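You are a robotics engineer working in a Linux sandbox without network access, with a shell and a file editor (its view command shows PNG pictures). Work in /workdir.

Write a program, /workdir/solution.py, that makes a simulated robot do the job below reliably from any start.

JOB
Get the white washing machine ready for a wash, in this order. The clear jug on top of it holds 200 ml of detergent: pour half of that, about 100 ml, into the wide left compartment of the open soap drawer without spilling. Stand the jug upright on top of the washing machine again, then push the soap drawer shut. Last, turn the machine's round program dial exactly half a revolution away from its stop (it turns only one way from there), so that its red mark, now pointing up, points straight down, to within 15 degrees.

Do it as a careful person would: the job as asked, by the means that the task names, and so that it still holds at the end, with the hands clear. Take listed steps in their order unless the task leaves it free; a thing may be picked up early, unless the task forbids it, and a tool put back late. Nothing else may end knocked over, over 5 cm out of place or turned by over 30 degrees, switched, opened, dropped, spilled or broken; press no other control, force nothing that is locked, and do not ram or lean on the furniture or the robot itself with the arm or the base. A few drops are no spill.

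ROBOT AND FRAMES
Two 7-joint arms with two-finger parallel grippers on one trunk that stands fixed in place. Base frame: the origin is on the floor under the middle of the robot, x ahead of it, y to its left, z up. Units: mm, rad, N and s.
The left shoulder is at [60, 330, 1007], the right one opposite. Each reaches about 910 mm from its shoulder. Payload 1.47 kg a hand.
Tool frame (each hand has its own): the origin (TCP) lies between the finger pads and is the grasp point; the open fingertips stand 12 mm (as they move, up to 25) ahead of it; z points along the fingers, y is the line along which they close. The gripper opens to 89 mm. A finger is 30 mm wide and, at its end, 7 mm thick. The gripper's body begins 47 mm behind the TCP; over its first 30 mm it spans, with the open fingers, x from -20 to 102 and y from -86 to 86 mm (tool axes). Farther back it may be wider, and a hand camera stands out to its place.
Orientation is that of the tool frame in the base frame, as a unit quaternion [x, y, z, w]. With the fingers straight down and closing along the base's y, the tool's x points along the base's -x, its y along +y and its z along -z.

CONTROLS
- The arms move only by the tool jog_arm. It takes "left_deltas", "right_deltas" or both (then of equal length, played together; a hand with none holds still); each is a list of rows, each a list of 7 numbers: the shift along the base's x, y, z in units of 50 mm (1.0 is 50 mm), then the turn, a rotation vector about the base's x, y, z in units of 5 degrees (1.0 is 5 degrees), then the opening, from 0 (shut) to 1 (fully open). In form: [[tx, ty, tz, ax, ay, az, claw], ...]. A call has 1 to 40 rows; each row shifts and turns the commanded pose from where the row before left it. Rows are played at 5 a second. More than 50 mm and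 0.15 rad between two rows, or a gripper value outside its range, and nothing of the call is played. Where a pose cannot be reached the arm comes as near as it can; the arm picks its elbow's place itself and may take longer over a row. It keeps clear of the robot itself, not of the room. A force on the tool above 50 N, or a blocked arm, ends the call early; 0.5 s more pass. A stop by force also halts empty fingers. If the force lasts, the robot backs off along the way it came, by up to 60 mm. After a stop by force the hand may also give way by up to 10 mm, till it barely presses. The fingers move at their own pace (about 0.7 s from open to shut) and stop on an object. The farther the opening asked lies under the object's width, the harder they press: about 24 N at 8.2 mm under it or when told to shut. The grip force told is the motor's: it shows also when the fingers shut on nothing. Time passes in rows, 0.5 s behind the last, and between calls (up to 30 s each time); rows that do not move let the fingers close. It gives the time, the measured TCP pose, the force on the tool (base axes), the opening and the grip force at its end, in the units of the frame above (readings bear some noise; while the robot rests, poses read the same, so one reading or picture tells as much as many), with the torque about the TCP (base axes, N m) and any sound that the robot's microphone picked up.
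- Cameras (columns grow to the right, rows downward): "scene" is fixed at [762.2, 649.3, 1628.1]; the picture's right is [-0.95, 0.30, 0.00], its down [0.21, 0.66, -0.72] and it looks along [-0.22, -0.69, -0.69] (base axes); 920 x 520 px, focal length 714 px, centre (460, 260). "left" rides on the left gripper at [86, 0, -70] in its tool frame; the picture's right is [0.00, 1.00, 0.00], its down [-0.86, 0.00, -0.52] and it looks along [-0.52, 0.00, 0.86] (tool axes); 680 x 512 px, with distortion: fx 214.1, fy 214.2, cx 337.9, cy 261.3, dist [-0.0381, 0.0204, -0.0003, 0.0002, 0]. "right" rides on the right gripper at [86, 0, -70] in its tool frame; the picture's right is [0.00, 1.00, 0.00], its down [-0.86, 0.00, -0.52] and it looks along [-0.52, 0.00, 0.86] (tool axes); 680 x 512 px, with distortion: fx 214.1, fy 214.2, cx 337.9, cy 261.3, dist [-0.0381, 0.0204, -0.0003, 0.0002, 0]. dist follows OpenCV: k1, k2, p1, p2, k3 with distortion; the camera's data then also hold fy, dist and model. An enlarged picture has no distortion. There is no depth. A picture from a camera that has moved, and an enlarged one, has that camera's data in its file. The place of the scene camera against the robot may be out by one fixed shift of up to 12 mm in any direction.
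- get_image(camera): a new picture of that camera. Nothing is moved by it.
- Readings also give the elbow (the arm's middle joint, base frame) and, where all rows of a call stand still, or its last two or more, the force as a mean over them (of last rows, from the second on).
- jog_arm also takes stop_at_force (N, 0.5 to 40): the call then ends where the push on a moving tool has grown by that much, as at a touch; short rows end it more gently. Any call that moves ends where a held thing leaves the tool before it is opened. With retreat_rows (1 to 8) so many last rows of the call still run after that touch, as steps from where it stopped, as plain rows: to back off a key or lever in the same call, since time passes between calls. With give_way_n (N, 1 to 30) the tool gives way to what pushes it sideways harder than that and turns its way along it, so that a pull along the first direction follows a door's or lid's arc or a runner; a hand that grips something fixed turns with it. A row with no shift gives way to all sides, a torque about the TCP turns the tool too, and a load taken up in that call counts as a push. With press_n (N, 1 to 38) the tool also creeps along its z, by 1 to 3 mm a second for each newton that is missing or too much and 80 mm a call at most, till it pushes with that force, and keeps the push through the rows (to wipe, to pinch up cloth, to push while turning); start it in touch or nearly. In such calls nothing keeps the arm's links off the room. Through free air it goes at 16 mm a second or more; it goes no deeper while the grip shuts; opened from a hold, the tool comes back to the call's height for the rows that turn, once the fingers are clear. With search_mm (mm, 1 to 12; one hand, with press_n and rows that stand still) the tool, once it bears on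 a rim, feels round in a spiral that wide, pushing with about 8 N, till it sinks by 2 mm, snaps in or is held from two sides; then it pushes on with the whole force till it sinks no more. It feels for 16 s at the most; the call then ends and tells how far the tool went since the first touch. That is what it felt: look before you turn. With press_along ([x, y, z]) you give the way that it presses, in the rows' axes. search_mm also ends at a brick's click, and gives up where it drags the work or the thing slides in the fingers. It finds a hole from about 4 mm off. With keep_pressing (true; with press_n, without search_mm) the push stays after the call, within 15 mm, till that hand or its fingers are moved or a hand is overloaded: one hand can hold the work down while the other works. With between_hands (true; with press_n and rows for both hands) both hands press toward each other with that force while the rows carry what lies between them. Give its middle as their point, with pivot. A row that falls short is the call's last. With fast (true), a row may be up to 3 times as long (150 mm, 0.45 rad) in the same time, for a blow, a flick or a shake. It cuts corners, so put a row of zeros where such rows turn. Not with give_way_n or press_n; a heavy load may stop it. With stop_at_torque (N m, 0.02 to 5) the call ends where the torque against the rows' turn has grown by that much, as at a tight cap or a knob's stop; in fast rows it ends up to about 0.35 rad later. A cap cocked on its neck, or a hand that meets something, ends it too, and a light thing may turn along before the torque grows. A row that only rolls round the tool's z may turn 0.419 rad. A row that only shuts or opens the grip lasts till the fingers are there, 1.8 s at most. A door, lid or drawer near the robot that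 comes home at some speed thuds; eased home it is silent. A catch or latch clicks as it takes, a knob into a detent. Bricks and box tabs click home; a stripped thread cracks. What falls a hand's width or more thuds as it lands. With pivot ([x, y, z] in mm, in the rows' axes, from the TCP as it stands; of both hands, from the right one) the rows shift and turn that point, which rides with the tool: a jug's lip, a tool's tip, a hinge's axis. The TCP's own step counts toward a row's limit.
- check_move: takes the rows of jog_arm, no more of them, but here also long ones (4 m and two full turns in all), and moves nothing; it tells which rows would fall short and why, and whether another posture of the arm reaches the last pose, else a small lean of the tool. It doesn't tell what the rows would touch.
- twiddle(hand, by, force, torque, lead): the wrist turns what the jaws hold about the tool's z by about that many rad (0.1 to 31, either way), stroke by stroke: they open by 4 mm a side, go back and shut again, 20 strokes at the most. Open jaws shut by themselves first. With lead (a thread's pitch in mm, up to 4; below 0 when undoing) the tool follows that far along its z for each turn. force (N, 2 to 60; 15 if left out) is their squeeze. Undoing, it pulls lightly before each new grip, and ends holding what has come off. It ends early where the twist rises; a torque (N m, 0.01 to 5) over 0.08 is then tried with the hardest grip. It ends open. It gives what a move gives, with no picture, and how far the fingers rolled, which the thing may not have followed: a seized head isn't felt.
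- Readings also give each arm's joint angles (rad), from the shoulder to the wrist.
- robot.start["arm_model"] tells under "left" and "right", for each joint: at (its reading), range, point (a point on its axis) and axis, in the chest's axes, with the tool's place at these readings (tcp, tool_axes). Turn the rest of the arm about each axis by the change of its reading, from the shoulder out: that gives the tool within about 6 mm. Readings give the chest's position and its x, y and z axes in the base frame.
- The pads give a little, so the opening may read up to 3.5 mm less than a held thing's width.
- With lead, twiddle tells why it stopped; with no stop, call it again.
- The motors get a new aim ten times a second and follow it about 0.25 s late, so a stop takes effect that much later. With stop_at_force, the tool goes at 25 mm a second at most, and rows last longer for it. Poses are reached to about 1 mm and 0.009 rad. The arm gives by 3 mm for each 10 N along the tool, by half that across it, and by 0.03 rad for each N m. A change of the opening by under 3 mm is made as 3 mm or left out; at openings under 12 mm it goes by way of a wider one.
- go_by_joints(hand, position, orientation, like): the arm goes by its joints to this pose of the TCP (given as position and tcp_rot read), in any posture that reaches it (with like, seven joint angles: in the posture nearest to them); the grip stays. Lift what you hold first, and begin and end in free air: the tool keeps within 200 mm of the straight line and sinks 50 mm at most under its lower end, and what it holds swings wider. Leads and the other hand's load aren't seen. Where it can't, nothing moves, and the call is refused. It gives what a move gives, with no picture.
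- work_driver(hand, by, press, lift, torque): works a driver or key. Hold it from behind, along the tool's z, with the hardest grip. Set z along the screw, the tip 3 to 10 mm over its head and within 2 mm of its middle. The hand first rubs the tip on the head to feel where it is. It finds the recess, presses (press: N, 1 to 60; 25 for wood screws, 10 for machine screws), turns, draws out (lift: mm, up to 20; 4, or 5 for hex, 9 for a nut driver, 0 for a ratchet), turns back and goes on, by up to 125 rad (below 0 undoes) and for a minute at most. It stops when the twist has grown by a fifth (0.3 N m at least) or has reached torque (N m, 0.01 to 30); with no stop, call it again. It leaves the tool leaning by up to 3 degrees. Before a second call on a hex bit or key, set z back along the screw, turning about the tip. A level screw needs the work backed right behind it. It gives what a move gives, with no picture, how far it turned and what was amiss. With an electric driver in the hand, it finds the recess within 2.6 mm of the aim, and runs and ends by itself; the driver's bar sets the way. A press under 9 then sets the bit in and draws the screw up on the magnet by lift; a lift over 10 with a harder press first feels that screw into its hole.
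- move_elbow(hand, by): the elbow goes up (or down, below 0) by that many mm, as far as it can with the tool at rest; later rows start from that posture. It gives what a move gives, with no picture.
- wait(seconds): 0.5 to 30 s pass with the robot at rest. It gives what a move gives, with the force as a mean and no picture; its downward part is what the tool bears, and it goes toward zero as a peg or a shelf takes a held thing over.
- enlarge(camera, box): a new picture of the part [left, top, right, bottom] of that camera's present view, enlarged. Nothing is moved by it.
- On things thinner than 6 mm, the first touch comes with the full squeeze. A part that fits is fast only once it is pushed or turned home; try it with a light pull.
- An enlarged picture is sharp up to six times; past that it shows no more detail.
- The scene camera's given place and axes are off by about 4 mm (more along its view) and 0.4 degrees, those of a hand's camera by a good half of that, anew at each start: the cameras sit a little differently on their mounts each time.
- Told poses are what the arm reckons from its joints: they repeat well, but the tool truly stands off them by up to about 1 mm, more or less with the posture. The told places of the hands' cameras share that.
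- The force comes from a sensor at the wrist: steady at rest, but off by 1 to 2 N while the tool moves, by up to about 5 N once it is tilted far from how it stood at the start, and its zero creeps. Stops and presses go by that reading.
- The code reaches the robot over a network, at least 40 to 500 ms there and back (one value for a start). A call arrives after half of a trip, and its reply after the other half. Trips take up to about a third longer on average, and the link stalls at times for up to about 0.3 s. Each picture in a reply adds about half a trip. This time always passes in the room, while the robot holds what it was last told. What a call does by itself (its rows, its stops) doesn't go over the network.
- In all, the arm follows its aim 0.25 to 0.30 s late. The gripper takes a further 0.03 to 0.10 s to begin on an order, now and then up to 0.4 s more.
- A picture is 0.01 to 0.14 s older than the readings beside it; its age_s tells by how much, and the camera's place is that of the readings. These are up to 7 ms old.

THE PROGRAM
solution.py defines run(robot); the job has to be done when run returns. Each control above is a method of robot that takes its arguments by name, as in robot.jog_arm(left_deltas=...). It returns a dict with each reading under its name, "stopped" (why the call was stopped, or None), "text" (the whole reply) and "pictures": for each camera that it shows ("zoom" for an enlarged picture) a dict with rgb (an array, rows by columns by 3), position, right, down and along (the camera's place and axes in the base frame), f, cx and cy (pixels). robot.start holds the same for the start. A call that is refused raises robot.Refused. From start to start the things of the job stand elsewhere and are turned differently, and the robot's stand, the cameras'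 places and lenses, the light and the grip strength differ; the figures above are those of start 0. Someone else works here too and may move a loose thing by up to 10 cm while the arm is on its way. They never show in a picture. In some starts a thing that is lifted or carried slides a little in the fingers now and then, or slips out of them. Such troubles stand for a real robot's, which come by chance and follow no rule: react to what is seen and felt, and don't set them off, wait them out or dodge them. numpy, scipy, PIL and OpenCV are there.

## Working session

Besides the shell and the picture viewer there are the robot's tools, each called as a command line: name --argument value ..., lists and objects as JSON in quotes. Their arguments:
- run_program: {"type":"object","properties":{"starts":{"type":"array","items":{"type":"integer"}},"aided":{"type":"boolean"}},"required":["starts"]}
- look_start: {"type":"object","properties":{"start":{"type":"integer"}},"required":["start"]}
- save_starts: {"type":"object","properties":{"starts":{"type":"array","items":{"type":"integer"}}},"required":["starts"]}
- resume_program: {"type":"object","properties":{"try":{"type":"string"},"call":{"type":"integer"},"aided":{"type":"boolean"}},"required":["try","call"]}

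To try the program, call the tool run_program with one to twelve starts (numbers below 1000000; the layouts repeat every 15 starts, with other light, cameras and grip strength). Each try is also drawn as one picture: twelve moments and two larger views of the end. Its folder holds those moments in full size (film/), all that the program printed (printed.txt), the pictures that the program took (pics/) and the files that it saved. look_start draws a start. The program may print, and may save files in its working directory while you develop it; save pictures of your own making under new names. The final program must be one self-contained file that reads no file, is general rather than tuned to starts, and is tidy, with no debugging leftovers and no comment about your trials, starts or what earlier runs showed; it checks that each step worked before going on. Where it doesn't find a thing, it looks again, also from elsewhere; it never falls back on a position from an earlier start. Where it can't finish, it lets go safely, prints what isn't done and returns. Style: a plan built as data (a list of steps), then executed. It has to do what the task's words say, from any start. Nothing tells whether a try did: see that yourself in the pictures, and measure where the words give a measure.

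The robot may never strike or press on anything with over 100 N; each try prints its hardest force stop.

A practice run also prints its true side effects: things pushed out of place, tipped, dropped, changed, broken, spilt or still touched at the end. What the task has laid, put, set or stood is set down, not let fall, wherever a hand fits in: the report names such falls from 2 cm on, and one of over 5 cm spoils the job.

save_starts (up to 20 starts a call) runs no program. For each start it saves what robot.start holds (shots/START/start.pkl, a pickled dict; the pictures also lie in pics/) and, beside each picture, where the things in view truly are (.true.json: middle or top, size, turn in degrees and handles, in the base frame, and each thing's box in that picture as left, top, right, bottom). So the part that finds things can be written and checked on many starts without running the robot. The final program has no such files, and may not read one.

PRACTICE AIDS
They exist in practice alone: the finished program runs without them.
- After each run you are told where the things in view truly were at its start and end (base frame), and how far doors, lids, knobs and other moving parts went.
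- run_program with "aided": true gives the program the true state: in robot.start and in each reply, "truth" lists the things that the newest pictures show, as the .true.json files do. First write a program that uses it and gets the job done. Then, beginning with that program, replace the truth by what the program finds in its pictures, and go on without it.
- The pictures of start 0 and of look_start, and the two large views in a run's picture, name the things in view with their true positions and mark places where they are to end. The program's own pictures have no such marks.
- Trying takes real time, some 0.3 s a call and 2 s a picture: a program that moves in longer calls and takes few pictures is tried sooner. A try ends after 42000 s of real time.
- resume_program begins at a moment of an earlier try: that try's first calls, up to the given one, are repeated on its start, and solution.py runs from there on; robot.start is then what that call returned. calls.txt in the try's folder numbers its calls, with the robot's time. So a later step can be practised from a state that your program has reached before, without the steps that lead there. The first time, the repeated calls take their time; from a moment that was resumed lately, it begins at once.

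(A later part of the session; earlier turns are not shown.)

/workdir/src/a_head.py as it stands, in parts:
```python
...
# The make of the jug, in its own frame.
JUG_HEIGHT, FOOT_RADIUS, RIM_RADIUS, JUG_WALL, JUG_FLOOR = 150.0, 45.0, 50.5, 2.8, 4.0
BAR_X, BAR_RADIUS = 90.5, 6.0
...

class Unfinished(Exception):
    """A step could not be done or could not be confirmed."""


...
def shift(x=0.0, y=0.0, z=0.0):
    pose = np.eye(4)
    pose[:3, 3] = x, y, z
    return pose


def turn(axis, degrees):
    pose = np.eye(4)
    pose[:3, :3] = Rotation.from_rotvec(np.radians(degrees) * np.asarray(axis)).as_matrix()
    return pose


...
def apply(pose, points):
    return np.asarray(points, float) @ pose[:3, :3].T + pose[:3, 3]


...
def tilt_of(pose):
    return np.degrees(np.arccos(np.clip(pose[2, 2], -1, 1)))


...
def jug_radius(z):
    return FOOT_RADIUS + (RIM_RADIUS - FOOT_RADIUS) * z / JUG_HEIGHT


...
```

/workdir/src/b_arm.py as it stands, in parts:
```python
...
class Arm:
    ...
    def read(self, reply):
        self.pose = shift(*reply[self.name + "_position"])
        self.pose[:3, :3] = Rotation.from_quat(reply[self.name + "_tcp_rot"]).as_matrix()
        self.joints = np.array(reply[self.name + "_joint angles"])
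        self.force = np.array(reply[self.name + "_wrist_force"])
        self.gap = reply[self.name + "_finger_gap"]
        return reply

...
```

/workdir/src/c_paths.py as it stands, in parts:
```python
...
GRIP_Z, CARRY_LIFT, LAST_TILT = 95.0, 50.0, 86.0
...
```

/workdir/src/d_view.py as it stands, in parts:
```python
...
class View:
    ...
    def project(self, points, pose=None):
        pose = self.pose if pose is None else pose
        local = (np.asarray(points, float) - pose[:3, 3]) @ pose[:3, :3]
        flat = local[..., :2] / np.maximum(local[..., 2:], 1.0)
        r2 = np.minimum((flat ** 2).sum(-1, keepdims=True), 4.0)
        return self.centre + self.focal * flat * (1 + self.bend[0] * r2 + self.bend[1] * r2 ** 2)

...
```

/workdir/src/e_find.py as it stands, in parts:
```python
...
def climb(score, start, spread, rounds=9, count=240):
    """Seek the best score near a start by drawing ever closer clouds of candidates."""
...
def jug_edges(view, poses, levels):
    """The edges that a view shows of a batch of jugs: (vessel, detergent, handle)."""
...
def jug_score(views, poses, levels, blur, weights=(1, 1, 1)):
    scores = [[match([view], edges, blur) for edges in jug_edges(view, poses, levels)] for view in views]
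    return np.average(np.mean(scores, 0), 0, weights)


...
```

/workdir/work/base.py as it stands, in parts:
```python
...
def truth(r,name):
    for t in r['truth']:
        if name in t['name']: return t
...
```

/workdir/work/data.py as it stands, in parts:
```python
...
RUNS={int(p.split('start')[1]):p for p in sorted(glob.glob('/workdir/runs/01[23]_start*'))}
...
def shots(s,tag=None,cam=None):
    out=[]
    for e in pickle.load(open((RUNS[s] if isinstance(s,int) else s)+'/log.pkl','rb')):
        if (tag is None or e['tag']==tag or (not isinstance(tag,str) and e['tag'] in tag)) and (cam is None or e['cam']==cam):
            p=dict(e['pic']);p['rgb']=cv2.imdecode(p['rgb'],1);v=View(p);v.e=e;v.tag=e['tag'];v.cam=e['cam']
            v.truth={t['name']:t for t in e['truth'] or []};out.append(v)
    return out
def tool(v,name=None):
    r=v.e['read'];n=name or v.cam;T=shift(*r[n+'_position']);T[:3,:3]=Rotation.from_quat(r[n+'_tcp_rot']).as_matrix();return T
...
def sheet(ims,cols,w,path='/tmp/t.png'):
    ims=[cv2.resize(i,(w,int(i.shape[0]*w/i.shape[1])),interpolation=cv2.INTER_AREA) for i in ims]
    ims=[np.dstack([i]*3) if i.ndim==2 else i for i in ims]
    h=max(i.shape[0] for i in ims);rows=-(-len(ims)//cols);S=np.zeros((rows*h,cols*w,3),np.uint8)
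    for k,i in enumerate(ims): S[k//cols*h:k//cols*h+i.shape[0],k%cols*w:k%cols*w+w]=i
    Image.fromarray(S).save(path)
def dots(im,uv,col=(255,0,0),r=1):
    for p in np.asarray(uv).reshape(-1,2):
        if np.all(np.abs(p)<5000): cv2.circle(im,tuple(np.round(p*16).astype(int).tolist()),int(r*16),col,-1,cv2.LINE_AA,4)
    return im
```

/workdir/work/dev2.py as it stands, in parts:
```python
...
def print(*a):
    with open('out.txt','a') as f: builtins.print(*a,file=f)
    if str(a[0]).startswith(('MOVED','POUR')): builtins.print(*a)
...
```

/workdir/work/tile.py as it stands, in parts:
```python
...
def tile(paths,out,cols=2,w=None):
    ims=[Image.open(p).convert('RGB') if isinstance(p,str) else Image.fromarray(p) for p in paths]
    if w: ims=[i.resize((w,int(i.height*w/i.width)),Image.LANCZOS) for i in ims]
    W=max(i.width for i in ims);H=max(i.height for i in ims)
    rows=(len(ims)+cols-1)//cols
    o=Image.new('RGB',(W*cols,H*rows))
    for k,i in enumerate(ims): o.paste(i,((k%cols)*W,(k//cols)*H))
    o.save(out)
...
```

```bash
cd /workdir && cat work/dev2.py work/data.py
```

```text
import pickle,builtins
def print(*a):
    with open('out.txt','a') as f: builtins.print(*a,file=f)
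    if str(a[0]).startswith(('MOVED','POUR')): builtins.print(*a)
np.set_printoptions(precision=2,suppress=True,linewidth=200)
class Spy:
    def __init__(s,robot): s.r=robot;s.start=robot.start;s.Refused=robot.Refused;s.last=robot.start;s.log=[];s.tag='';s.truth={};s.extra={}
    def note(s,r):
        for t in r.get('truth') or []: s.truth[t['name']]=t
    def __getattr__(s,n):
        def f(**k):
            r=getattr(s.r,n)(**k)
            if 'time_s' in r: s.last=r
            for l in r['text'].split('\n'):
                if any(w in l for w in ('sound','heard','short','stopp','left the','click','thud')): print('   >>',n,l[:90])
            for c,p in r['pictures'].items():
                s.note(r)
                q=dict(p);q['rgb']=cv2.imencode('.png',p['rgb'])[1]
                s.log.append(dict(tag=s.tag,cam=k.get('camera'),pic=q,truth=r.get('truth'),extra=dict(s.extra),read={a:b for a,b in s.last.items() if a not in('pictures','truth','text')}))
            return r
        return f
def true_jug(t):
    return shift(*t['centre'])@turn(Z,t['yaw'])@turn(Y,-t['tilt'])@shift(-23,0,-75)
def jug_box(jug,m=15): return apply(jug,[(x,y,z) for x in(-51-m,97+m) for y in(-51-m,51+m) for z in(-m,150+m)])
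def weigh(robot,arm,n=10):
    w=[];p=arm.pose.copy()
    for i in range(n):
        arm.play([shift(z=4)@p,p,p,p,p,p,p,p]);w.append(robot.last[arm.name+'_mean force'][2])
    print('    weigh',np.array(w))
    return np.mean(w),np.std(w)/np.sqrt(n)
def run(robot):
    robot=Spy(robot);robot.note(robot.start)
    try: job(robot)
    finally: pickle.dump(robot.log,open('log.pkl','wb'))
def job(robot):
    arms={n:Arm(robot,n) for n in('left','right')};eyes=Eyes(robot,arms)
    arms['left'].other,arms['right'].other=arms['right'],arms['left']
    tj=lambda:true_jug(robot.truth['water jug'])
    def shot(tag,cam,pts=None):
        robot.tag=tag
        return eyes.whole(cam) if pts is None else eyes.close_up(cam,pts)
    top=robot.truth['washing machine top']['top']
    room=Room(shift(top[0]-279,top[1]),160,[[(295,105,0),(375,220,1120)],[(200,-95,0),(270,-5,885)],[(400,-250,0),(520,80,1160)]])
    drawer_box=apply(room.machine,[(x,y,z) for x in(-200,30) for y in(65,315) for z in(760,850)])
    def park(a):
        pk=shift(170,a.side*480,1170)@turn(Y,180)@turn(Z,a.side*90)
        if apart(a.pose,pk)[0]>20: a.swing(pk,np.array([1.75,-1.5,-0.13,1.9,-0.37,2.7,-2.3]))
    def begin(paths,merits,room,tries=40,least=-9):
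        M={n:np.array(merits,float) for n in arms}
        for _ in range(4):
            R=[(a.best_start(paths,M[n],room,tries),a) for n,a in arms.items()] if paths else []
            R=[x for x in R if x[0] and x[0][0]>least]
            if not R: return None,None
            r,a=max(R,key=lambda x:x[0][0]);a.swing(paths[r[1]][0],r[2]);ok=a.can_follow(paths[r[1]][1:],room)
            print('begin',a.name,round(r[0],2),r[1],r[2],'dq',np.abs(a.joints-r[2]).max().round(2),ok)
            if ok: return a,r[1]
            M[a.name][r[1]]-=1;park(a)
        return None,None
    for a in arms.values(): a.move(shift(330,a.side*170,1180)@aim(-a.side*15,62,180))
    for n in arms:
        shot('survey',n);jug=tj();shot('survey_drawer',n,drawer_box)
        shot('survey_top',n,apply(room.machine,[(x,y,z) for x in(0,450) for y in(-200,300) for z in(850,)]));shot('survey_jug',n,jug_box(jug,40))
    for a in arms.values(): park(a)
    print('parked',[a.joints for a in arms.values()])
    shot('scene','scene');shot('scene_jug','scene',jug_box(jug,30))
    def moved(tag,a,m):
        nonlocal jug
        shot(tag,a.name,jug_box(jug,m));new=tj()
        if apart(new,jug)[0]>6:
            print('MOVED at',tag,new[:3,3]-jug[:3,3],yaw_of(new)-yaw_of(jug));shot(tag+'_moved',a.name);jug=tj();return True
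    for attempt in range(5):
        E=jug_errands(room,jug)
        a,i=begin([e[2] for e in E],[e[3] for e in E],room,least=0.15)
        if a is None:
            T=jug_turnings(room,jug);a,i=begin([t[1] for t in T],[t[2] for t in T],room);new,path,_=T[i]
            a.opening=36/89;a.move(path[1])
            if moved('rim_high',a,30): a.move(path[0]);park(a);continue
            a.move(path[2],mm=8);a.set_opening(0.0);print('pinch gap',a.gap,a.force);shot('pinch',a.name)
            a.follow(path[3:-3]);print('turned',a.gap,a.force,a.play(route([a.pose,shift(z=-6)@path[-3]],3,2),stop_at_force=3.0) is not None,a.pose[2,3]-path[-3][2,3])
            a.set_opening(36/89);a.move(path[-2],mm=10);jug=new;shot('rim_after',a.name,jug_box(jug,30));print('after turning',tj()[:3,3]-jug[:3,3],yaw_of(tj()),yaw_of(jug));jug=tj()
            a.move(path[-1]);park(a);continue
        grip,pour,path,_=E[i]
        print('grip swing',round(180-abs(np.degrees(np.arctan2(grip[1,2],grip[0,2])))),'pitch',round(np.degrees(np.arcsin(-grip[2,2]))),'bearing',pour.bearing)
        a.opening=36/89;a.move(path[1])
        if moved('jug_high',a,30): a.move(path[0]);park(a);continue
        a.move(path[2])
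        if moved('jug_near',a,20): a.move(path[1],path[0]);park(a);continue
        a.move(path[3],mm=10)
        if moved('jug_mouth',a,20): a.move(path[2],path[1],path[0]);park(a);continue
        break
    a.move(path[4],mm=10);robot.extra['grip']=grip
    def held(tag):
        nom=a.pose@np.linalg.inv(grip);shot(tag,a.name,jug_box(nom,12));t=robot.truth['water jug']
        d=apply(np.linalg.inv(nom),t['centre'])-(23,0,75)
        print(f"{tag:9s} t={robot.last['time_s']:.0f} off {d.round(0)} tilt {t['tilt']}/{tilt_of(nom):.1f} yaw {t['yaw']}/{yaw_of(nom):.0f} gap {a.gap} grip {robot.last[a.name+'_grip_force']} F {a.force}")
        return nom
    held('open');a.set_opening(0.0)
    a.move(shift(z=CARRY_LIFT)@jug@grip,mm=8);held('lifted')
    a.follow([p@grip for p in route([shift(z=CARRY_LIFT)@jug,pour.at(0)],15,4)])
    w0=weigh(robot,a);nom=held('up0');shot('scene_up0','scene',jug_box(nom,20));t0=robot.truth['water jug']['tilt']
    tilt=76.0
    for k in range(3):
        a.follow([p@grip for p in pour.between(0,58,2.5)]);held('t58')
        a.follow([p@grip for p in pour.between(58,70,1)+pour.between(70,tilt,0.4)]);robot.wait(seconds=4);held('tmax')
        a.follow([p@grip for p in pour.between(tilt,58,1.5)+pour.between(58,0,2.5)])
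        w=weigh(robot,a);ml=(w[0]-w0[0])/0.0098;robot.extra['ml']=ml;nom=held('up1');shot('scene_up1','scene',jug_box(nom,20));print('POUR',tilt,'ml',round(ml),round(w[1]/0.0098,1))
        if ml>90: break
        tilt=min(LAST_TILT,tilt+(100-ml)/11.5)
    a.follow([p@grip for p in route([pour.at(0),shift(z=CARRY_LIFT)@jug],15,4)]);held('back')
    a.play(route([a.pose,shift(z=-15)@jug@grip],5,2),stop_at_force=3.0);print('down',a.pose[2,3]-(jug@grip)[2,3])
    a.set_opening(36/89);held('free')
    a.move(path[3],path[2],mm=12);shot('stood',a.name,jug_box(jug,20));a.move(path[1],path[0]);park(a)
    shot('scene_jug2','scene',jug_box(jug,30))
    shut=Room(room.machine,0,room.things);D=drawer_pushes(room)
    a,i=begin(D,[0]*len(D),shut);p=D[i];a.opening=1.0;a.move(p[1]);shot('filled',a.name,drawer_box);a.opening=0.0;a.move(p[2]);a.move(p[3],mm=8)
    a.play(route([a.pose,shift(x=25)@p[3]],2,2),stop_at_force=20.0);print('pushed',a.pose[0,3]-p[3][0,3])
    a.move(p[4]);a.opening=1.0;a.move(p[5]);shot('shutd',a.name,drawer_box);print('drawer',robot.truth['washing machine soap drawer']['now']);a.move(p[6]);park(a)
    dial=room.machine@shift(0,DIAL_Y,DIAL_Z);W=dial_ways(shut,dial)
    a,i=begin([w[1] for w in W],[0]*len(W),shut,100);first,p=W[i];a.opening=0.85;a.move(p[1]);dbox=apply(dial,[(x,y,z) for x in(-22,0) for y in(-40,40) for z in(-40,40)])
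    now=lambda:robot.truth['washing machine program dial']['now']
    shot('dial_look',a.name,dbox);a.move(p[2],mm=10);shot('dial_rest',a.name,dbox)
    for k in range(2):
        a.move(on_dial(dial,first));a.set_opening(0.0);print('dial gap',a.gap,a.force)
        for r in (30,60,90):
            a.play(route([a.pose,on_dial(dial,first+r)],5,4));print(r,a.force,robot.last[a.name+'_wrist_torque'],a.gap)
        a.set_opening(0.85);a.move(p[2]);shot('dial_after',a.name,dbox);print('dial',now(),a.joints)
    a.move(p[1],p[0]);park(a)
import pickle,glob,os,sys,time
from PIL import Image
for n in ('a_head','b_arm','c_paths','d_view','e_find'):
    f=f'/workdir/src/{n}.py'
    if os.path.exists(f): exec(compile(open(f).read(),f,'exec'))
np.set_printoptions(precision=2,suppress=True,linewidth=200)
RUNS={int(p.split('start')[1]):p for p in sorted(glob.glob('/workdir/runs/01[23]_start*'))}
LAY={0:(840,9,-177,616,-150),1:(752,30,133,616,-100),2:(768,32,113,566,-100),3:(684,-65,4,616,-100),4:(608,-46,42,516,-150),5:(666,-124,148,566,-150),6:(781,108,-170,616,-50),7:(655,13,139,566,-100),8:(781,45,-86,566,-100),9:(785,41,108,616,-100),10:(810,-72,82,616,-150),11:(731,30,85,566,-50),12:(754,71,-72,566,-100),13:(664,67,-23,566,-100),14:(688,85,129,516,-50)}
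def shots(s,tag=None,cam=None):
    out=[]
    for e in pickle.load(open((RUNS[s] if isinstance(s,int) else s)+'/log.pkl','rb')):
        if (tag is None or e['tag']==tag or (not isinstance(tag,str) and e['tag'] in tag)) and (cam is None or e['cam']==cam):
            p=dict(e['pic']);p['rgb']=cv2.imdecode(p['rgb'],1);v=View(p);v.e=e;v.tag=e['tag'];v.cam=e['cam']
            v.truth={t['name']:t for t in e['truth'] or []};out.append(v)
    return out
def tool(v,name=None):
    r=v.e['read'];n=name or v.cam;T=shift(*r[n+'_position']);T[:3,:3]=Rotation.from_quat(r[n+'_tcp_rot']).as_matrix();return T
def machine_of(s): return shift(*LAY[s%15][3:])
def true_jug(t,off=23.5): return shift(*t['centre'])@turn(Z,t['yaw'])@turn(Y,-t['tilt'])@shift(-off,0,-75)
def sheet(ims,cols,w,path='/tmp/t.png'):
    ims=[cv2.resize(i,(w,int(i.shape[0]*w/i.shape[1])),interpolation=cv2.INTER_AREA) for i in ims]
    ims=[np.dstack([i]*3) if i.ndim==2 else i for i in ims]
    h=max(i.shape[0] for i in ims);rows=-(-len(ims)//cols);S=np.zeros((rows*h,cols*w,3),np.uint8)
    for k,i in enumerate(ims): S[k//cols*h:k//cols*h+i.shape[0],k%cols*w:k%cols*w+w]=i
    Image.fromarray(S).save(path)
def dots(im,uv,col=(255,0,0),r=1):
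    for p in np.asarray(uv).reshape(-1,2):
        if np.all(np.abs(p)<5000): cv2.circle(im,tuple(np.round(p*16).astype(int).tolist()),int(r*16),col,-1,cv2.LINE_AA,4)
    return im
```

```bash
cd /workdir && python - <<'E'
s=open('src/a_head.py').read()
a=s.index('JUG_HEIGHT, FOOT_RADIUS');b=s.index('class Unfinished')
s=s[:a]+'''JUG_HEIGHT, FOOT_RADIUS, RIM_RADIUS, JUG_WALL, JUG_FLOOR = 150.0, 45.2, 50.5, 3.0, 3.4
BAR_X, BAR_RADIUS = 90.2, 5.8
HANDLE = np.array([(x, 0, z) for x, z in (
    (53, 130), (61, 129.2), (69, 128.2), (78, 127.5), (86.7, 123.7), (90, 115), (90.5, 106), (90, 97), (90, 88),
    (90.5, 79), (90, 70), (88.5, 62), (85, 53.8), (77.3, 49.2), (67.8, 46.6), (58.6, 43.5), (50.2, 41.2))])


'''+s[b:]
open('src/a_head.py','w').write(s)
E
cat work/t_jug.py work/t_level.py work/t_machine.py; cat runs/013_start7/out.txt
```

```text
exec(open('/workdir/work/data.py').read())
ims=[]
for s in sorted(RUNS):
    T=machine_of(s);W=shots(s,'survey');C=shots(s,'survey_drawer');r=np.array([T[0,3]-164,T[1,3],0])
    F=[fit_machine(v,r) for v in C];print(s,*[(f[0]-(T[0,3],T[1,3],0,160)).round(1) for f in F],[(round(float(f[1]),2),round(float(f[2]),2)) for f in F],'wrong',np.round(fit_machine(C[0],r+(0,44,0))[1:],2))
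    V=shots(s,'survey_top');t=time.time();p,q=spot_jug(V,T);x,y,yaw=LAY[s][:3]
    C=shots(s,'survey_jug');print('   spot',p[:2]-(x,y),round(float(q),2),end=' ')
    for v in ([C[0]],[C[1]],C):
        J,l,b,h=fit_jug(v,p,38);print('|',(J[:2,3]-(x,y)).round(1),round(wrap(yaw_of(J)-yaw)),round(l,1),round(b,2),round(h,2),end=' ')
    print(round(time.time()-t,1))
    if s in(3,5,10):
        for v in C:
            J,l,b,h=fit_jug([v],p,38);im=v.rgb.copy()
            for e,c in zip(jug_edges(v,J[None],np.array([l])),((255,0,0),(0,255,0),(255,0,255))): dots(im,v.project(e.mean(-2)),c,1.5)
            ims.append(im)
sheet(ims,3,560)
exec(open('/workdir/work/data.py').read())
import re
def vol(l):
    r0,r1=jug_radius(JUG_FLOOR)-JUG_WALL,jug_radius(l)-JUG_WALL;return np.pi*(l-JUG_FLOOR)*(r0*r0+r0*r1+r1*r1)/3000
def stand(v,J,l,sp=6):
    def sc(blur,w): return lambda at:jug_score([v],placements(at[:,0],at[:,1],at[:,2],at[:,3]),at[:,4],blur,w)
    at=climb(sc(2.5,(1,2,0.5)),(*J[:3,3],yaw_of(J),l),(sp,sp,sp,3,4),9)[0]
    at=climb(sc(1.0,(1,2,0.5)),at,(2,2,2,2,2),9)[0]
    at,q=climb(sc(0.4,(1,3,0.5)),at,(.7,.7,.7,1,.7),9)
    return at,q
if __name__=='__main__':
  for s in sorted(RUNS):
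    out=open(RUNS[s]+'/out.txt').read();P=re.findall(r'POUR \S+ ml (\d+)',out);tm=re.findall(r'tmax.*tilt (\d+)/',out)
    o=[]
    for tags,l in ((('survey_jug','scene_jug','jug_high','jug_near'),38),(('scene_jug2','stood'),20)):
        for v in shots(s,tags):
            if 'water jug' not in v.truth: continue
            at,q=stand(v,true_jug(v.truth['water jug']),l,10 if v.cam=='scene' else 4);o.append(f"{vol(at[4]):.0f}({q:.2f})")
        o.append('|')
    print(s,*o,'force',P,'tilts',tm)
exec(open('/workdir/work/data.py').read())
for s in sorted(RUNS):
    t=time.time();W=shots(s,'survey');C=shots(s,'survey_drawer');t=time.time()
    r=spot_drawer(W);t1=time.time()-t;M,sl,q=fit_machine(C,r);T=machine_of(s)
    print(s,'rough',r-(T[0,3]-160,T[1,3],0),drawer_score(W,2.0)(r[None]),'fine',M[:2,3]-T[:2,3],round(yaw_of(M),2),sl,round(q,2),round(t1,1),round(time.time()-t,1),'wrong',round(fit_machine(C,r+(0,44,0))[2],2),round(fit_machine(C,r+(40,0,0))[2],2))
parked [array([-1.1 , -0.88,  0.07,  2.12,  0.06,  1.89,  0.53]), array([-1.09, -0.88,  0.06,  2.12,  0.05,  1.89,  0.54])]
begin left 0.6 9 [-1.11 -0.47  1.89  1.7  -0.74  1.29  1.73] dq 0.07 True
grip swing 80 pitch 24 bearing 180
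open      t=27 off [ 1. -0. -0.] tilt 0/0.1 yaw 139.0/139 gap 35.6 grip 0.2 F [2.9 2.4 1. ]
lifted    t=32 off [ 2. -1. -3.] tilt 3/0.4 yaw 140.0/139 gap 11.6 grip 28.0 F [ 3.3  2.6 -2.5]
    weigh [-3.32 -3.17 -3.16 -3.36 -3.28 -3.3  -3.17 -3.11 -3.05 -3.16]
up0       t=59 off [ 2. -0. -4.] tilt 4/0.6 yaw -179.0/-180 gap 11.6 grip 27.7 F [ 3.   1.2 -3.1]
t58       t=65 off [ 3. -3. -6.] tilt 61/57.7 yaw -172.0/-180 gap 11.6 grip 28.2 F [ 2.7  0.  -3.9]
tmax      t=77 off [ 3. -2. -6.] tilt 79/76.2 yaw -162.0/179 gap 11.6 grip 28.4 F [ 2.5 -0.2 -3.3]
    weigh [-2.33 -2.39 -2.29 -2.44 -2.45 -2.44 -2.32 -2.41 -2.26 -2.39]
up1       t=108 off [ 2. -2. -6.] tilt 8/0.3 yaw -176.0/-180 gap 11.6 grip 28.5 F [ 2.9  1.1 -2.2]
POUR 76.0 ml 85 2.1
t58       t=115 off [ 3. -3. -6.] tilt 60/57.5 yaw -173.0/180 gap 11.6 grip 27.6 F [ 2.8 -0.2 -3. ]
tmax      t=127 off [ 3. -2. -6.] tilt 80/77.6 yaw -159.0/180 gap 11.6 grip 27.9 F [ 2.9 -0.3 -3.4]
    weigh [-2.14 -2.3  -2.2  -2.29 -2.08 -2.19 -2.28 -2.14 -2.28 -2.09]
up1       t=159 off [ 2. -3. -6.] tilt 8/0.2 yaw -176.0/-180 gap 11.6 grip 28.0 F [ 2.9  1.1 -1.9]
POUR 77.27772848269743 ml 103 2.6
back      t=164 off [ 3. -3. -6.] tilt 8/0.1 yaw 143.0/139 gap 11.6 grip 27.3 F [ 3.3  2.5 -2.2]
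   >> jog_arm stopped in row 10 (left hand): the force on the tool changed by as much as was asked; the 
down 12.1730534276968
free      t=168 off [  5.  -6. -12.] tilt 0/0.1 yaw 125.0/139 gap 35.6 grip 0.0 F [3.3 2.5 0.7]
begin right 0.89 5 [ 0.89 -0.41  0.15  2.31 -0.68  0.55  0.99] dq 0.04 True
   >> jog_arm heard: click
   >> jog_arm stopped in row 13 (right hand): the force on the tool changed by as much as was asked; the
pushed 10.50369771853525
drawer -0.0
begin left 0.75 5 [-0.15  0.44  1.36  2.02 -2.12  1.46  2.06] dq 0.05 True
dial gap 50.8 [3.2 1.9 0.6]
30 [2.6 5.5 1.2] [-0.01, 0.42, -1.14] 50.8
   >> jog_arm heard: click
60 [-1.7  8.   6.2] [-0.04, 0.63, -0.81] 50.8
   >> jog_arm heard: click
90 [-5.  10.2  6.5] [0.02, 0.51, -0.4] 50.8
dial 89.7 [ 0.39  1.15  0.72  1.89 -2.56  1.79  2.5 ]
dial gap 50.8 [3.5 1.9 0.3]
30 [1.5 5.4 1.8] [-0.05, 0.42, -1.19] 50.8
   >> jog_arm heard: click
60 [-1.5  4.8  1.5] [-0.04, -0.64, -0.11] 50.8
   >> jog_arm heard: click
90 [-5.4 10.3  8.6] [-0.04, 0.2, -0.49] 50.8
dial 179.9 [ 0.4   1.14  0.7   1.88 -2.55  1.79  2.52]
```

View /workdir/start0/pics/000_scene.png

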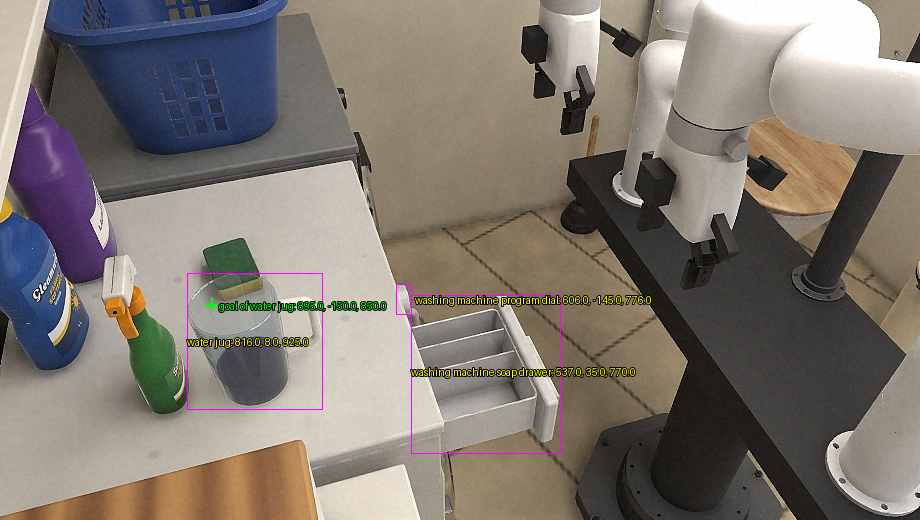

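```bash
cd /workdir && (python work/t_jug.py > /tmp/o1.txt 2>&1 & python work/t_level.py > /tmp/o2.txt 2>&1; wait); cat /tmp/o1.txt /tmp/o2.txt
```

```text
1 [-1.7  2.2 -0.  -2. ] [ 0.3  2.  -0.3 -2. ] [(0.69, 0.65), (0.82, 0.33)] wrong [0.42 0.45]
   spot [-4. -2.] 0.69 | [-5.7  5.1] 2 37.8 0.56 0.65 | [-0.6  2. ] 0 39.4 0.57 0.62 | [-0.4  2.1] 0 39.2 0.4 0.52 1.1
2 [ 1.6  4.  -0.2  0. ] [ 4.8  4.1 -0.1  0. ] [(0.6, 0.63), (0.74, 0.32)] wrong [0.41 0.54]
   spot [-4.  2.] 0.73 | [-1.6  7.8] 1 38.4 0.61 0.55 | [4.3 6.7] 0 39.9 0.59 0.47 | [4.6 6.8] 1 39.7 0.41 0.37 1.1
3 [-0.4  0.3 -0.7 -1. ] [-0.3  1.  -0.4  0. ] [(0.69, 0.56), (0.79, 0.33)] wrong [0.42 0.49]
   spot [-8.  3.] 0.71 | [3.  4.4] 1 37.9 0.69 0.41 | [0.6 1.1] -1 38.7 0.64 0.56 | [4.3 3.2] -1 36.6 0.55 0.33 1.1
4 [ 2.1 -0.3 -0.4  1. ] [-0.7  4.8  0.   1. ] [(0.71, 0.65), (0.7, 0.51)] wrong [0.43 0.51]
   spot [4. 6.] 0.7 | [1.1 3.1] 1 38.4 0.64 0.39 | [-1.9  5.4] 0 38.5 0.61 0.57 | [-1.6  5.2] 0 40.3 0.5 0.45 1.1
5 [ 1.9 -4.5 -0.6  1. ] [ 0.2 -1.5 -0.6  0. ] [(0.72, 0.73), (0.66, 0.28)] wrong [0.41 0.58]
   spot [26.  0.] 0.61 | [-0.2 -1.4] 0 39.3 0.52 0.67 | [0.4 1.1] 0 39.1 0.48 0.54 | [-1.9  0.2] 0 40.4 0.4 0.61 1.2
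6 [-3.5  0.4 -0.3 -1. ] [-1.7  1.   0.2 -1. ] [(0.76, 0.62), (0.86, 0.32)] wrong [0.43 0.52]
   spot [21.  6.] 0.75 | [-3.5  3.2] 0 38.6 0.56 0.72 | [-4.2  0.9] 1 38.0 0.62 0.69 | [-2.8  2.2] -1 37.5 0.54 0.48 1.2
7 [ 0.  -0.9 -0.6  3. ] [-4.8 -3.2 -0.  -3. ] [(0.64, 0.54), (0.72, 0.3)] wrong [0.35 0.47]
   spot [-5. -3.] 0.7 | [-3.1  3. ] 0 38.1 0.53 0.68 | [-7.8 -2.1] 4 36.7 0.56 0.68 | [-2.3  0.3] -1 33.1 0.37 0.41 1.1
8 [-1.5  0.6 -0.5  3. ] [-1.5  3.8 -0.5 -1. ] [(0.62, 0.66), (0.72, 0.33)] wrong [0.42 0.52]
   spot [19.  1.] 0.7 | [-4.3  0.9] -1 37.8 0.7 0.37 | [-2.4  1.1] -2 38.2 0.63 0.64 | [-3.3  0.7] -1 38.4 0.62 0.49 1.2
9 [ 0.5 -4.8 -0.7  4. ] [-1.6 -1.7  0.1 -2. ] [(0.74, 0.72), (0.78, 0.33)] wrong [0.42 0.42]
   spot [-1. -1.] 0.74 | [-1.7 -1.6] -2 39.2 0.56 0.49 | [-5.7 -1.5] 4 38.0 0.71 0.46 | [-4.8 -0.8] -3 40.7 0.46 0.4 1.2
10 [-5.1  3.8 -0.4 -2. ] [ 1.9  1.4 -0.  -1. ] [(0.74, 0.58), (0.81, 0.33)] wrong [0.4  0.48]
   spot [ 4. -4.] 0.67 | [-5.4  7.5] 3 38.0 0.67 0.56 | [1.3 1.1] 0 38.7 0.69 0.58 | [2.7 1.5] 0 38.1 0.44 0.33 1.1
11 [ 3.2  3.2  0.5 -1. ] [ 4.2 -0.7 -0.  -1. ] [(0.7, 0.81), (0.64, 0.31)] wrong [0.43 0.57]
   spot [27.  0.] 0.75 | [1.6 2.5] 1 39.0 0.66 0.49 | [ 4.5 -0.4] 0 38.7 0.55 0.44 | [2.9 1.8] -2 38.2 0.5 0.36 1.1
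12 [-1.9  0.1 -0.5  3. ] [ 5.9  2.  -0.1  0. ] [(0.73, 0.57), (0.65, 0.29)] wrong [0.39 0.41]
   spot [22. -1.] 0.71 | [-3.8  2.1] -3 37.9 0.62 0.33 | [ 8. -1.] 3 40.2 0.54 0.41 | [ 7.9 -1. ] 4 40.2 0.34 0.22 1.2
13 [-0.4  1.1 -0.4  1. ] [ 2.4  2.4 -0.1  0. ] [(0.66, 0.63), (0.76, 0.31)] wrong [0.39 0.33]
   spot [22.  3.] 0.72 | [0.8 2. ] -1 38.4 0.71 0.31 | [2.8 0.3] -2 38.5 0.7 0.37 | [2.9 0.9] 0 37.6 0.62 0.32 1.1
14 [ 2.4 -2.7 -0.3  1. ] [ 0.8 -3.1  0.4  1. ] [(0.63, 0.69), (0.71, 0.3)] wrong [0.34 0.47]
   spot [14. -1.] 0.7 | [-0.4  0.5] 0 39.8 0.48 0.45 | [-2.5 -2.2] 0 39.0 0.57 0.51 | [-0.1  0.2] 0 38.8 0.43 0.43 1.1
1 200(0.61) 201(0.69) 202(0.66) 195(0.42) 201(0.48) | 108(0.49) 113(0.63) | force ['57', '115'] tilts ['77', '81']
2 201(0.58) 201(0.66) 199(0.56) 198(0.46) 200(0.51) | 74(0.51) 77(0.53) | force ['30', '105'] tilts ['77', '83']
3 200(0.65) 201(0.65) 199(0.59) 193(0.43) 201(0.51) | 93(0.49) 95(0.55) | force ['38', '119'] tilts ['77', '82']
4 200(0.64) 202(0.65) 200(0.64) 192(0.50) 201(0.57) | 97(0.57) 102(0.66) | force ['66', '87', '98'] tilts ['77', '80', '81']
5 201(0.65) 200(0.56) 198(0.70) 192(0.45) 199(0.50) | 80(0.45) 94(0.68) | force ['27', '108'] tilts ['77', '83']
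6 201(0.59) 200(0.60) 200(0.71) 199(0.44) 201(0.55) | 97(0.50) 103(0.67) | force ['42', '111'] tilts ['77', '82']
7 199(0.54) 198(0.64) 202(0.70) 193(0.46) 199(0.52) | 89(0.48) 94(0.61) | force ['85', '103'] tilts ['79', '80']
8 199(0.62) 199(0.62) 201(0.67) 197(0.50) 201(0.55) | 87(0.51) 84(0.66) | force ['29', '108'] tilts ['77', '83']
9 202(0.65) 201(0.66) 201(0.56) 195(0.41) 201(0.53) | 77(0.59) 81(0.55) | force ['29', '111'] tilts ['77', '84']
10 200(0.65) 202(0.68) 203(0.67) 198(0.47) 201(0.45) | 82(0.49) 86(0.66) | force ['42', '121'] tilts ['77', '83']
11 201(0.65) 200(0.59) 203(0.68) 197(0.46) 202(0.58) | 59(0.54) 74(0.67) | force ['35', '88', '116'] tilts ['77', '83', '84']
12 199(0.61) 200(0.64) 200(0.61) 196(0.45) 202(0.52) | 91(0.46) 89(0.62) | force ['35', '120'] tilts ['77', '83']
13 201(0.64) 201(0.67) 202(0.72) 195(0.49) 195(0.52) | 105(0.51) 111(0.61) | force ['55', '106'] tilts ['77', '81']
14 204(0.54) 201(0.65) 200(0.60) 196(0.45) 201(0.52) | 87(0.48) 90(0.51) | force ['40', '115'] tilts ['77', '83']
```

```bash
cd /workdir && cat > work/v2.py <<'E'
exec(open('/workdir/work/data.py').read())
ims=[]
for s in (7,5,12):
    for tag in ('open','up0','up1','back','scene_up1'):
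        ims.append(shots(s,tag)[-1].rgb)
print([i.shape for i in ims])
sheet(ims,5,380)
E
python work/v2.py
```

```text
[(513, 680, 3), (513, 680, 3), (513, 680, 3), (513, 680, 3), (520, 920, 3), (513, 680, 3), (513, 680, 3), (513, 680, 3), (513, 680, 3), (520, 920, 3), (513, 680, 3), (513, 680, 3), (513, 680, 3), (513, 680, 3), (520, 920, 3)]
```

View /tmp/t.png

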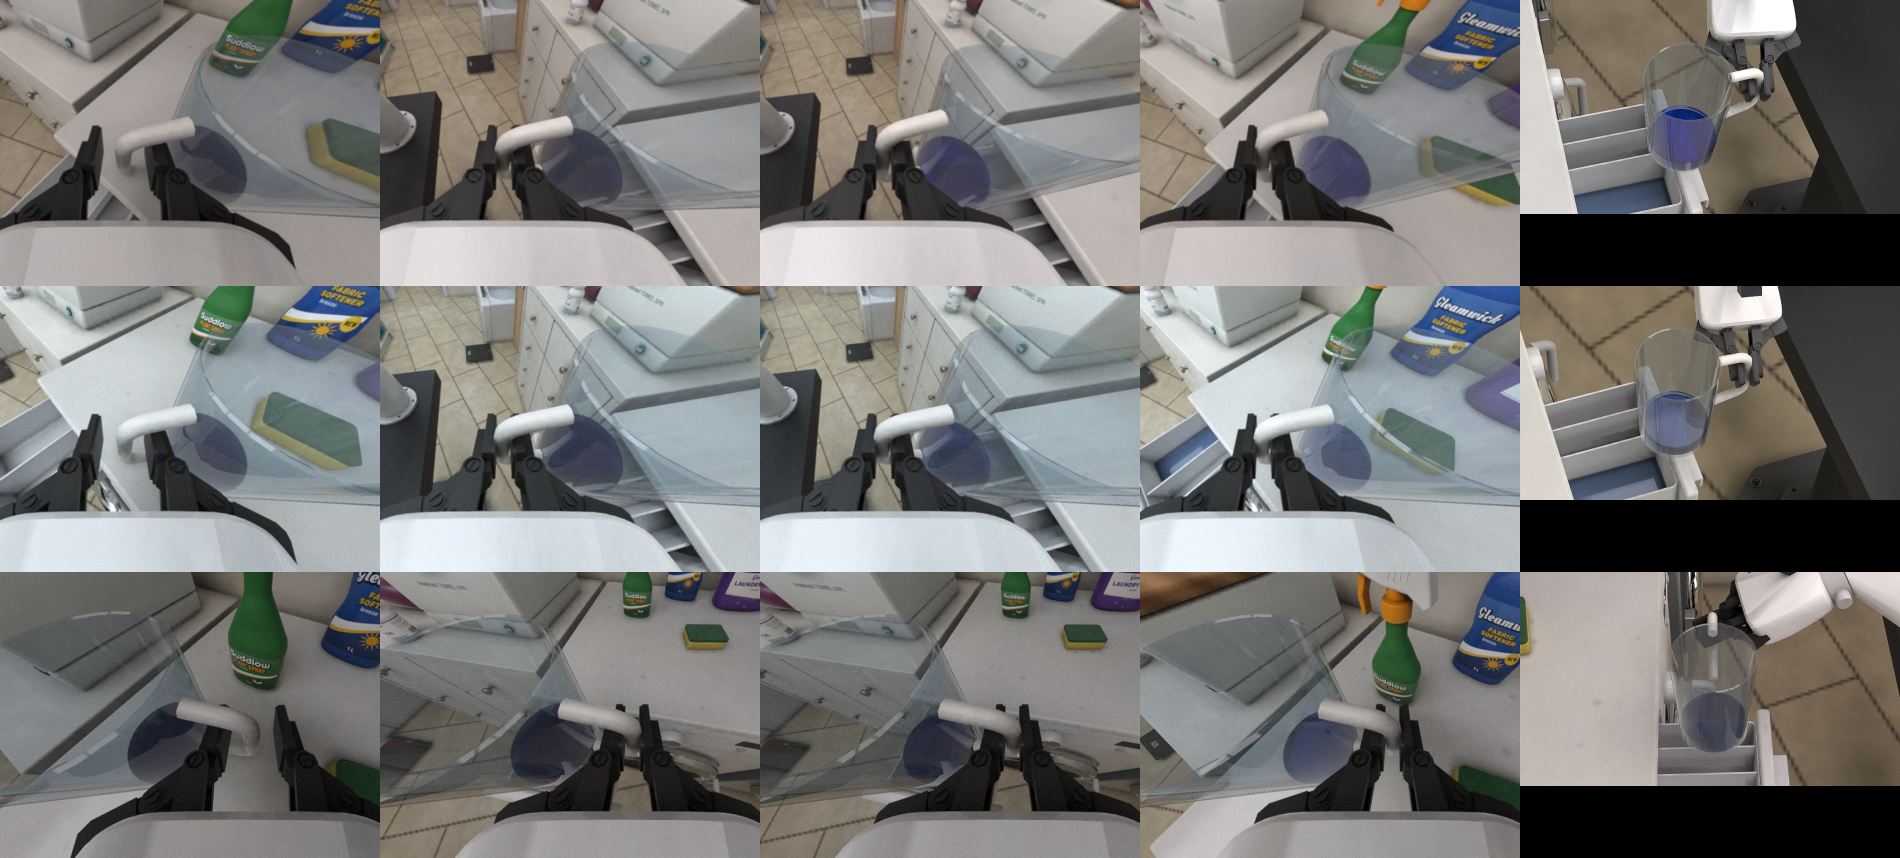

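```bash
cd /workdir && cat > work/t_held.py <<'E'
exec(open('/workdir/work/data.py').read())
def volume(l):
    r0,r1=jug_radius(JUG_FLOOR)-JUG_WALL,jug_radius(l)-JUG_WALL;return np.pi*(l-JUG_FLOOR)*(r0*r0+r0*r1+r1*r1)/3000
def nudged(pose,at):
    moves=np.tile(np.eye(4),(len(at),1,1));moves[:,:3,:3]=Rotation.from_rotvec(np.radians(at[:,3:6])).as_matrix()
    moves[:,:3,3]=at[:,:3]+(0,0,60)
    return pose@moves@shift(z=-60)
def fit_held(view,pose,levels,spread):
    def score(blur,w): return lambda at:jug_score([view],nudged(pose,at),np.clip(at[:,6],6,60),blur,w)
    best=None
    for l in levels:
        at=climb(score(3.0,(1,1,.5)),(0,0,0,0,0,0,l),(spread,spread,spread,1.5,2.5,2,3),10,300)[0]
        at,q=climb(score(1.2,(1,1.5,.5)),at,(2,2,2,1,1,1.5,3),10,300)
        if best is None or q>best[1]: best=at,q
    at=best[0]
    c=np.tile(at,(100,1));c[:,6]=np.linspace(6,46,100);at=c[score(.8,(0,1,0))(c).argmax()]
    at,q=climb(score(.5,(1,2,.5)),at,(.7,.7,.7,.4,.4,.8,.7),10,300)
    return nudged(pose,at[None])[0],at,q,[score(.5,w)(at[None])[0] for w in np.eye(3)]
if __name__=='__main__':
  cam=sys.argv[1];ims=[]
  for s in sorted(RUNS):
    V=shots(s,('up0','up1','scene_up0','scene_up1'));arm=V[0].cam;o=[]
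    for v,vs in zip(V[::2],V[1::2]):
        nom=tool(v)@np.linalg.inv(v.e['extra']['grip'])@shift(BAR_X,0,GRIP_Z-3)@turn(Y,-4)@shift(-BAR_X,0,-GRIP_Z)
        w=vs if cam=='scene' else v
        t0=time.time();J,at,q,parts=fit_held(w,nom,(38,28,18),7 if cam=='scene' else 3);t=v.truth['water jug']
        o.append(f"{volume(at[6]):.0f} q{q:.2f} {np.round(parts,1)} tilt {tilt_of(J):.1f}/{t['tilt']} d{(apply(J,(24,0,75))-t['centre']).round(0)} |")
        im=w.rgb.copy()
        for e,c in zip(jug_edges(w,J[None],at[6:]),((255,0,0),(0,255,0),(255,0,255))): dots(im,w.project(e.mean(-2)),c,2)
    ims.append(im[:,200:720] if cam=='scene' else im)
    print(s,arm,*o,round(time.time()-t0,1))
  sheet(ims,5,380,f'/tmp/t_{cam}.png')
E
(python work/t_held.py scene > /tmp/o1.txt 2>&1 & python work/t_held.py hand > /tmp/o2.txt 2>&1; wait); cat /tmp/o1.txt /tmp/o2.txt
```

```text
1 left 200 q0.56 [0.5 0.6 0.4] tilt 0.6/2 d[ -8. -14.   3.] | 159 q0.60 [0.6 0.7 0.4] tilt 0.9/1 d[ -8. -11.  -0.] | 110 q0.60 [0.6 0.7 0.5] tilt 0.9/1 d[ -9. -11.  -0.] | 1.1
2 left 205 q0.51 [0.4 0.6 0.5] tilt 1.0/2 d[-13.   2.  -2.] | 163 q0.47 [0.4 0.5 0.4] tilt 0.9/2 d[-14.   1.  -3.] | 86 q0.53 [0.5 0.6 0.4] tilt 0.6/1 d[-13.   0.  -3.] | 1.1
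3 left 173 q0.33 [0.4 0.3 0.2] tilt 0.7/1 d[ 2. -2. -0.] | 74 q0.27 [0.2 0.3 0.3] tilt 13.3/1 d[  0. -17. -24.] | 29 q0.33 [0.3 0.4 0.2] tilt 6.4/2 d[ 0. -1. -1.] | 1.3
4 left 208 q0.39 [0.4 0.4 0.4] tilt 2.1/2 d[  2. -13.  -4.] | 144 q0.35 [0.5 0.3 0.4] tilt 2.0/2 d[  2. -14.  -4.] | 119 q0.35 [0.5 0.3 0.3] tilt 1.7/1 d[  2. -13.  -4.] | 109 q0.32 [0.5 0.3 0.3] tilt 2.4/1 d[  2. -15.  -4.] | 1.1
5 right 212 q0.55 [0.5 0.6 0.5] tilt 1.5/1 d[  9. -12.  -4.] | 173 q0.56 [0.5 0.6 0.5] tilt 1.7/1 d[  7. -13.  -7.] | 96 q0.55 [0.5 0.6 0.5] tilt 1.5/1 d[  8. -14.  -7.] | 1.1
6 right 203 q0.64 [0.6 0.7 0.5] tilt 0.9/1 d[-1. 10. 10.] | 168 q0.60 [0.6 0.6 0.5] tilt 1.6/2 d[-1.  9. 10.] | 65 q0.49 [0.6 0.5 0.4] tilt 1.8/1 d[-3.  3.  4.] | 1.1
7 left 207 q0.57 [0.4 0.7 0.5] tilt 4.0/4 d[-1.  0. 13.] | 99 q0.49 [0.4 0.5 0.4] tilt 6.9/8 d[-4. -6.  2.] | 66 q0.46 [0.4 0.5 0.5] tilt 6.4/8 d[-4. -7.  4.] | 1.0
8 right 207 q0.50 [0.5 0.5 0.3] tilt 1.7/1 d[ -8.  -6. -12.] | 161 q0.53 [0.6 0.6 0.3] tilt 1.2/2 d[-7. -2. -5.] | 94 q0.54 [0.6 0.6 0.3] tilt 1.3/1 d[ -8.  -7. -12.] | 1.0
9 left 200 q0.36 [0.5 0.3 0.3] tilt 1.7/1 d[ 6. 15. 10.] | 156 q0.29 [0.4 0.2 0.3] tilt 0.9/2 d[5. 9. 4.] | 76 q0.31 [0.4 0.3 0.2] tilt 6.8/8 d[ 5.  6. -0.] | 1.0
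10 left 204 q0.58 [0.6 0.6 0.3] tilt 0.2/1 d[ 1. 10.  2.] | 160 q0.59 [0.6 0.6 0.3] tilt 7.6/8 d[-0.  7.  5.] | 87 q0.61 [0.6 0.7 0.4] tilt 7.1/8 d[0. 7. 5.] | 1.0
11 left 206 q0.47 [0.4 0.6 0.1] tilt 2.4/1 d[ 3.  4. -1.] | 164 q0.53 [0.4 0.7 0.1] tilt 1.2/1 d[ 1. -0.  2.] | 93 q0.54 [0.4 0.7 0.1] tilt 1.0/1 d[2. 1. 2.] | 70 q0.56 [0.4 0.7 0.2] tilt 1.3/1 d[1. 1. 2.] | 1.0
12 right 199 q0.57 [0.6 0.6 0.4] tilt 1.1/1 d[-4. -5.  1.] | 170 q0.53 [0.5 0.6 0.4] tilt 2.0/2 d[-4. -8. -5.] | 93 q0.55 [0.5 0.6 0.4] tilt 0.2/1 d[-4. -9. -5.] | 1.0
13 right 189 q0.32 [0.4 0.3 0.2] tilt 1.0/1 d[ 3. 22. -9.] | 136 q0.30 [0.4 0.3 0.1] tilt 0.9/2 d[  4.  27. -14.] | 94 q0.32 [0.4 0.3 0.1] tilt 1.0/1 d[ 4. 22. -8.] | 1.1
14 left 206 q0.51 [0.4 0.5 0.5] tilt 1.4/1 d[-7.  4.  6.] | 163 q0.51 [0.5 0.5 0.4] tilt 0.8/1 d[-8.  5.  8.] | 99 q0.49 [0.4 0.5 0.4] tilt 4.5/6 d[-10.   1.   2.] | 1.1
1 left 199 q0.42 [0.4 0.5 0.2] tilt 2.1/2 d[ 4. -1. -0.] | 141 q0.40 [0.4 0.5 0.2] tilt 0.9/1 d[ 4. -2. -2.] | 87 q0.42 [0.4 0.5 0.2] tilt 0.9/1 d[ 3. -3. -2.] | 1.2
2 left 172 q0.34 [0.3 0.4 0.3] tilt 0.5/2 d[5. 2. 0.] | 153 q0.38 [0.3 0.4 0.3] tilt 1.8/2 d[3. 3. 1.] | 27 q0.34 [0.3 0.4 0.2] tilt 2.2/1 d[ 9.  7. -2.] | 1.1
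3 left 198 q0.42 [0.4 0.5 0.2] tilt 2.1/1 d[ 1. -1. -2.] | 136 q0.37 [0.3 0.4 0.3] tilt 0.8/1 d[ 1. -4. -4.] | 63 q0.38 [0.3 0.4 0.3] tilt 1.1/2 d[ 2. -3. -5.] | 1.1
4 left 195 q0.40 [0.4 0.4 0.3] tilt 1.3/2 d[ 1. -0.  3.] | 98 q0.35 [0.4 0.4 0.2] tilt 1.0/2 d[ 5. -2. -1.] | 79 q0.38 [0.4 0.4 0.2] tilt 1.1/1 d[ 5. -1. -1.] | 87 q0.43 [0.4 0.5 0.3] tilt 0.9/1 d[ 2. -1.  2.] | 1.0
5 right 169 q0.30 [0.3 0.3 0.2] tilt 0.5/1 d[ 2.  1. -0.] | 154 q0.39 [0.3 0.5 0.2] tilt 1.5/1 d[-2.  2.  1.] | 12 q0.29 [0.3 0.3 0.2] tilt 0.9/1 d[ 6.  2. -3.] | 1.0
6 right 139 q0.33 [0.3 0.3 0.2] tilt 1.7/1 d[ 5.  2. -3.] | 132 q0.33 [0.3 0.3 0.3] tilt 0.4/2 d[ 2.  0. -2.] | 81 q0.37 [0.4 0.4 0.2] tilt 0.3/1 d[ 0.  2. -1.] | 1.1
7 left 181 q0.31 [0.3 0.4 0.2] tilt 3.2/4 d[ 3.  4. -0.] | 36 q0.35 [0.2 0.4 0.3] tilt 4.0/8 d[ 6.  9. -5.] | 14 q0.39 [0.2 0.5 0.3] tilt 4.4/8 d[ 6.  9. -7.] | 1.1
8 right 174 q0.36 [0.3 0.4 0.2] tilt 2.7/1 d[ 1.  1. -3.] | 154 q0.39 [0.3 0.5 0.1] tilt 0.7/2 d[ 1. -1. -1.] | 67 q0.41 [0.3 0.5 0.3] tilt 0.3/1 d[ 1.  0. -0.] | 1.1
9 left 199 q0.41 [0.4 0.5 0.2] tilt 2.3/1 d[-3.  1.  2.] | 139 q0.39 [0.4 0.4 0.2] tilt 0.4/2 d[-3. -0.  1.] | 69 q0.42 [0.4 0.5 0.2] tilt 8.2/8 d[-3.  1.  1.] | 1.1
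10 left 180 q0.37 [0.3 0.4 0.3] tilt 0.7/1 d[ 1. -3.  3.] | 143 q0.41 [0.3 0.5 0.3] tilt 7.8/8 d[ 2. -3.  1.] | 34 q0.33 [0.3 0.4 0.2] tilt 3.8/8 d[ 7. -7. -2.] | 1.1
11 left 170 q0.33 [0.3 0.4 0.3] tilt 1.7/1 d[ 4.  2. -3.] | 107 q0.33 [0.4 0.4 0.1] tilt 1.3/1 d[ 9.  2. -4.] | 41 q0.35 [0.4 0.4 0.2] tilt 0.7/1 d[ 8.  2. -3.] | 18 q0.38 [0.3 0.5 0.2] tilt 2.4/1 d[ 6.  3. -2.] | 1.2
12 right 182 q0.36 [0.3 0.4 0.2] tilt 3.6/1 d[-3.  4. -4.] | 143 q0.34 [0.3 0.4 0.2] tilt 2.2/2 d[-3.  5. -4.] | 44 q0.37 [0.3 0.4 0.3] tilt 2.5/1 d[-3.  4. -2.] | 1.2
13 right 196 q0.38 [0.3 0.5 0.2] tilt 1.3/1 d[ 1.  3. -6.] | 128 q0.39 [0.3 0.5 0.2] tilt 1.5/2 d[ 1.  3. -4.] | 99 q0.39 [0.3 0.5 0.2] tilt 0.4/1 d[ 1.  3. -4.] | 1.2
14 left 160 q0.35 [0.4 0.4 0.2] tilt 1.3/1 d[5. 1. 2.] | 149 q0.35 [0.3 0.4 0.3] tilt 0.8/1 d[2. 2. 1.] | 62 q0.39 [0.4 0.5 0.2] tilt 4.6/6 d[3. 4. 1.] | 1.1
```

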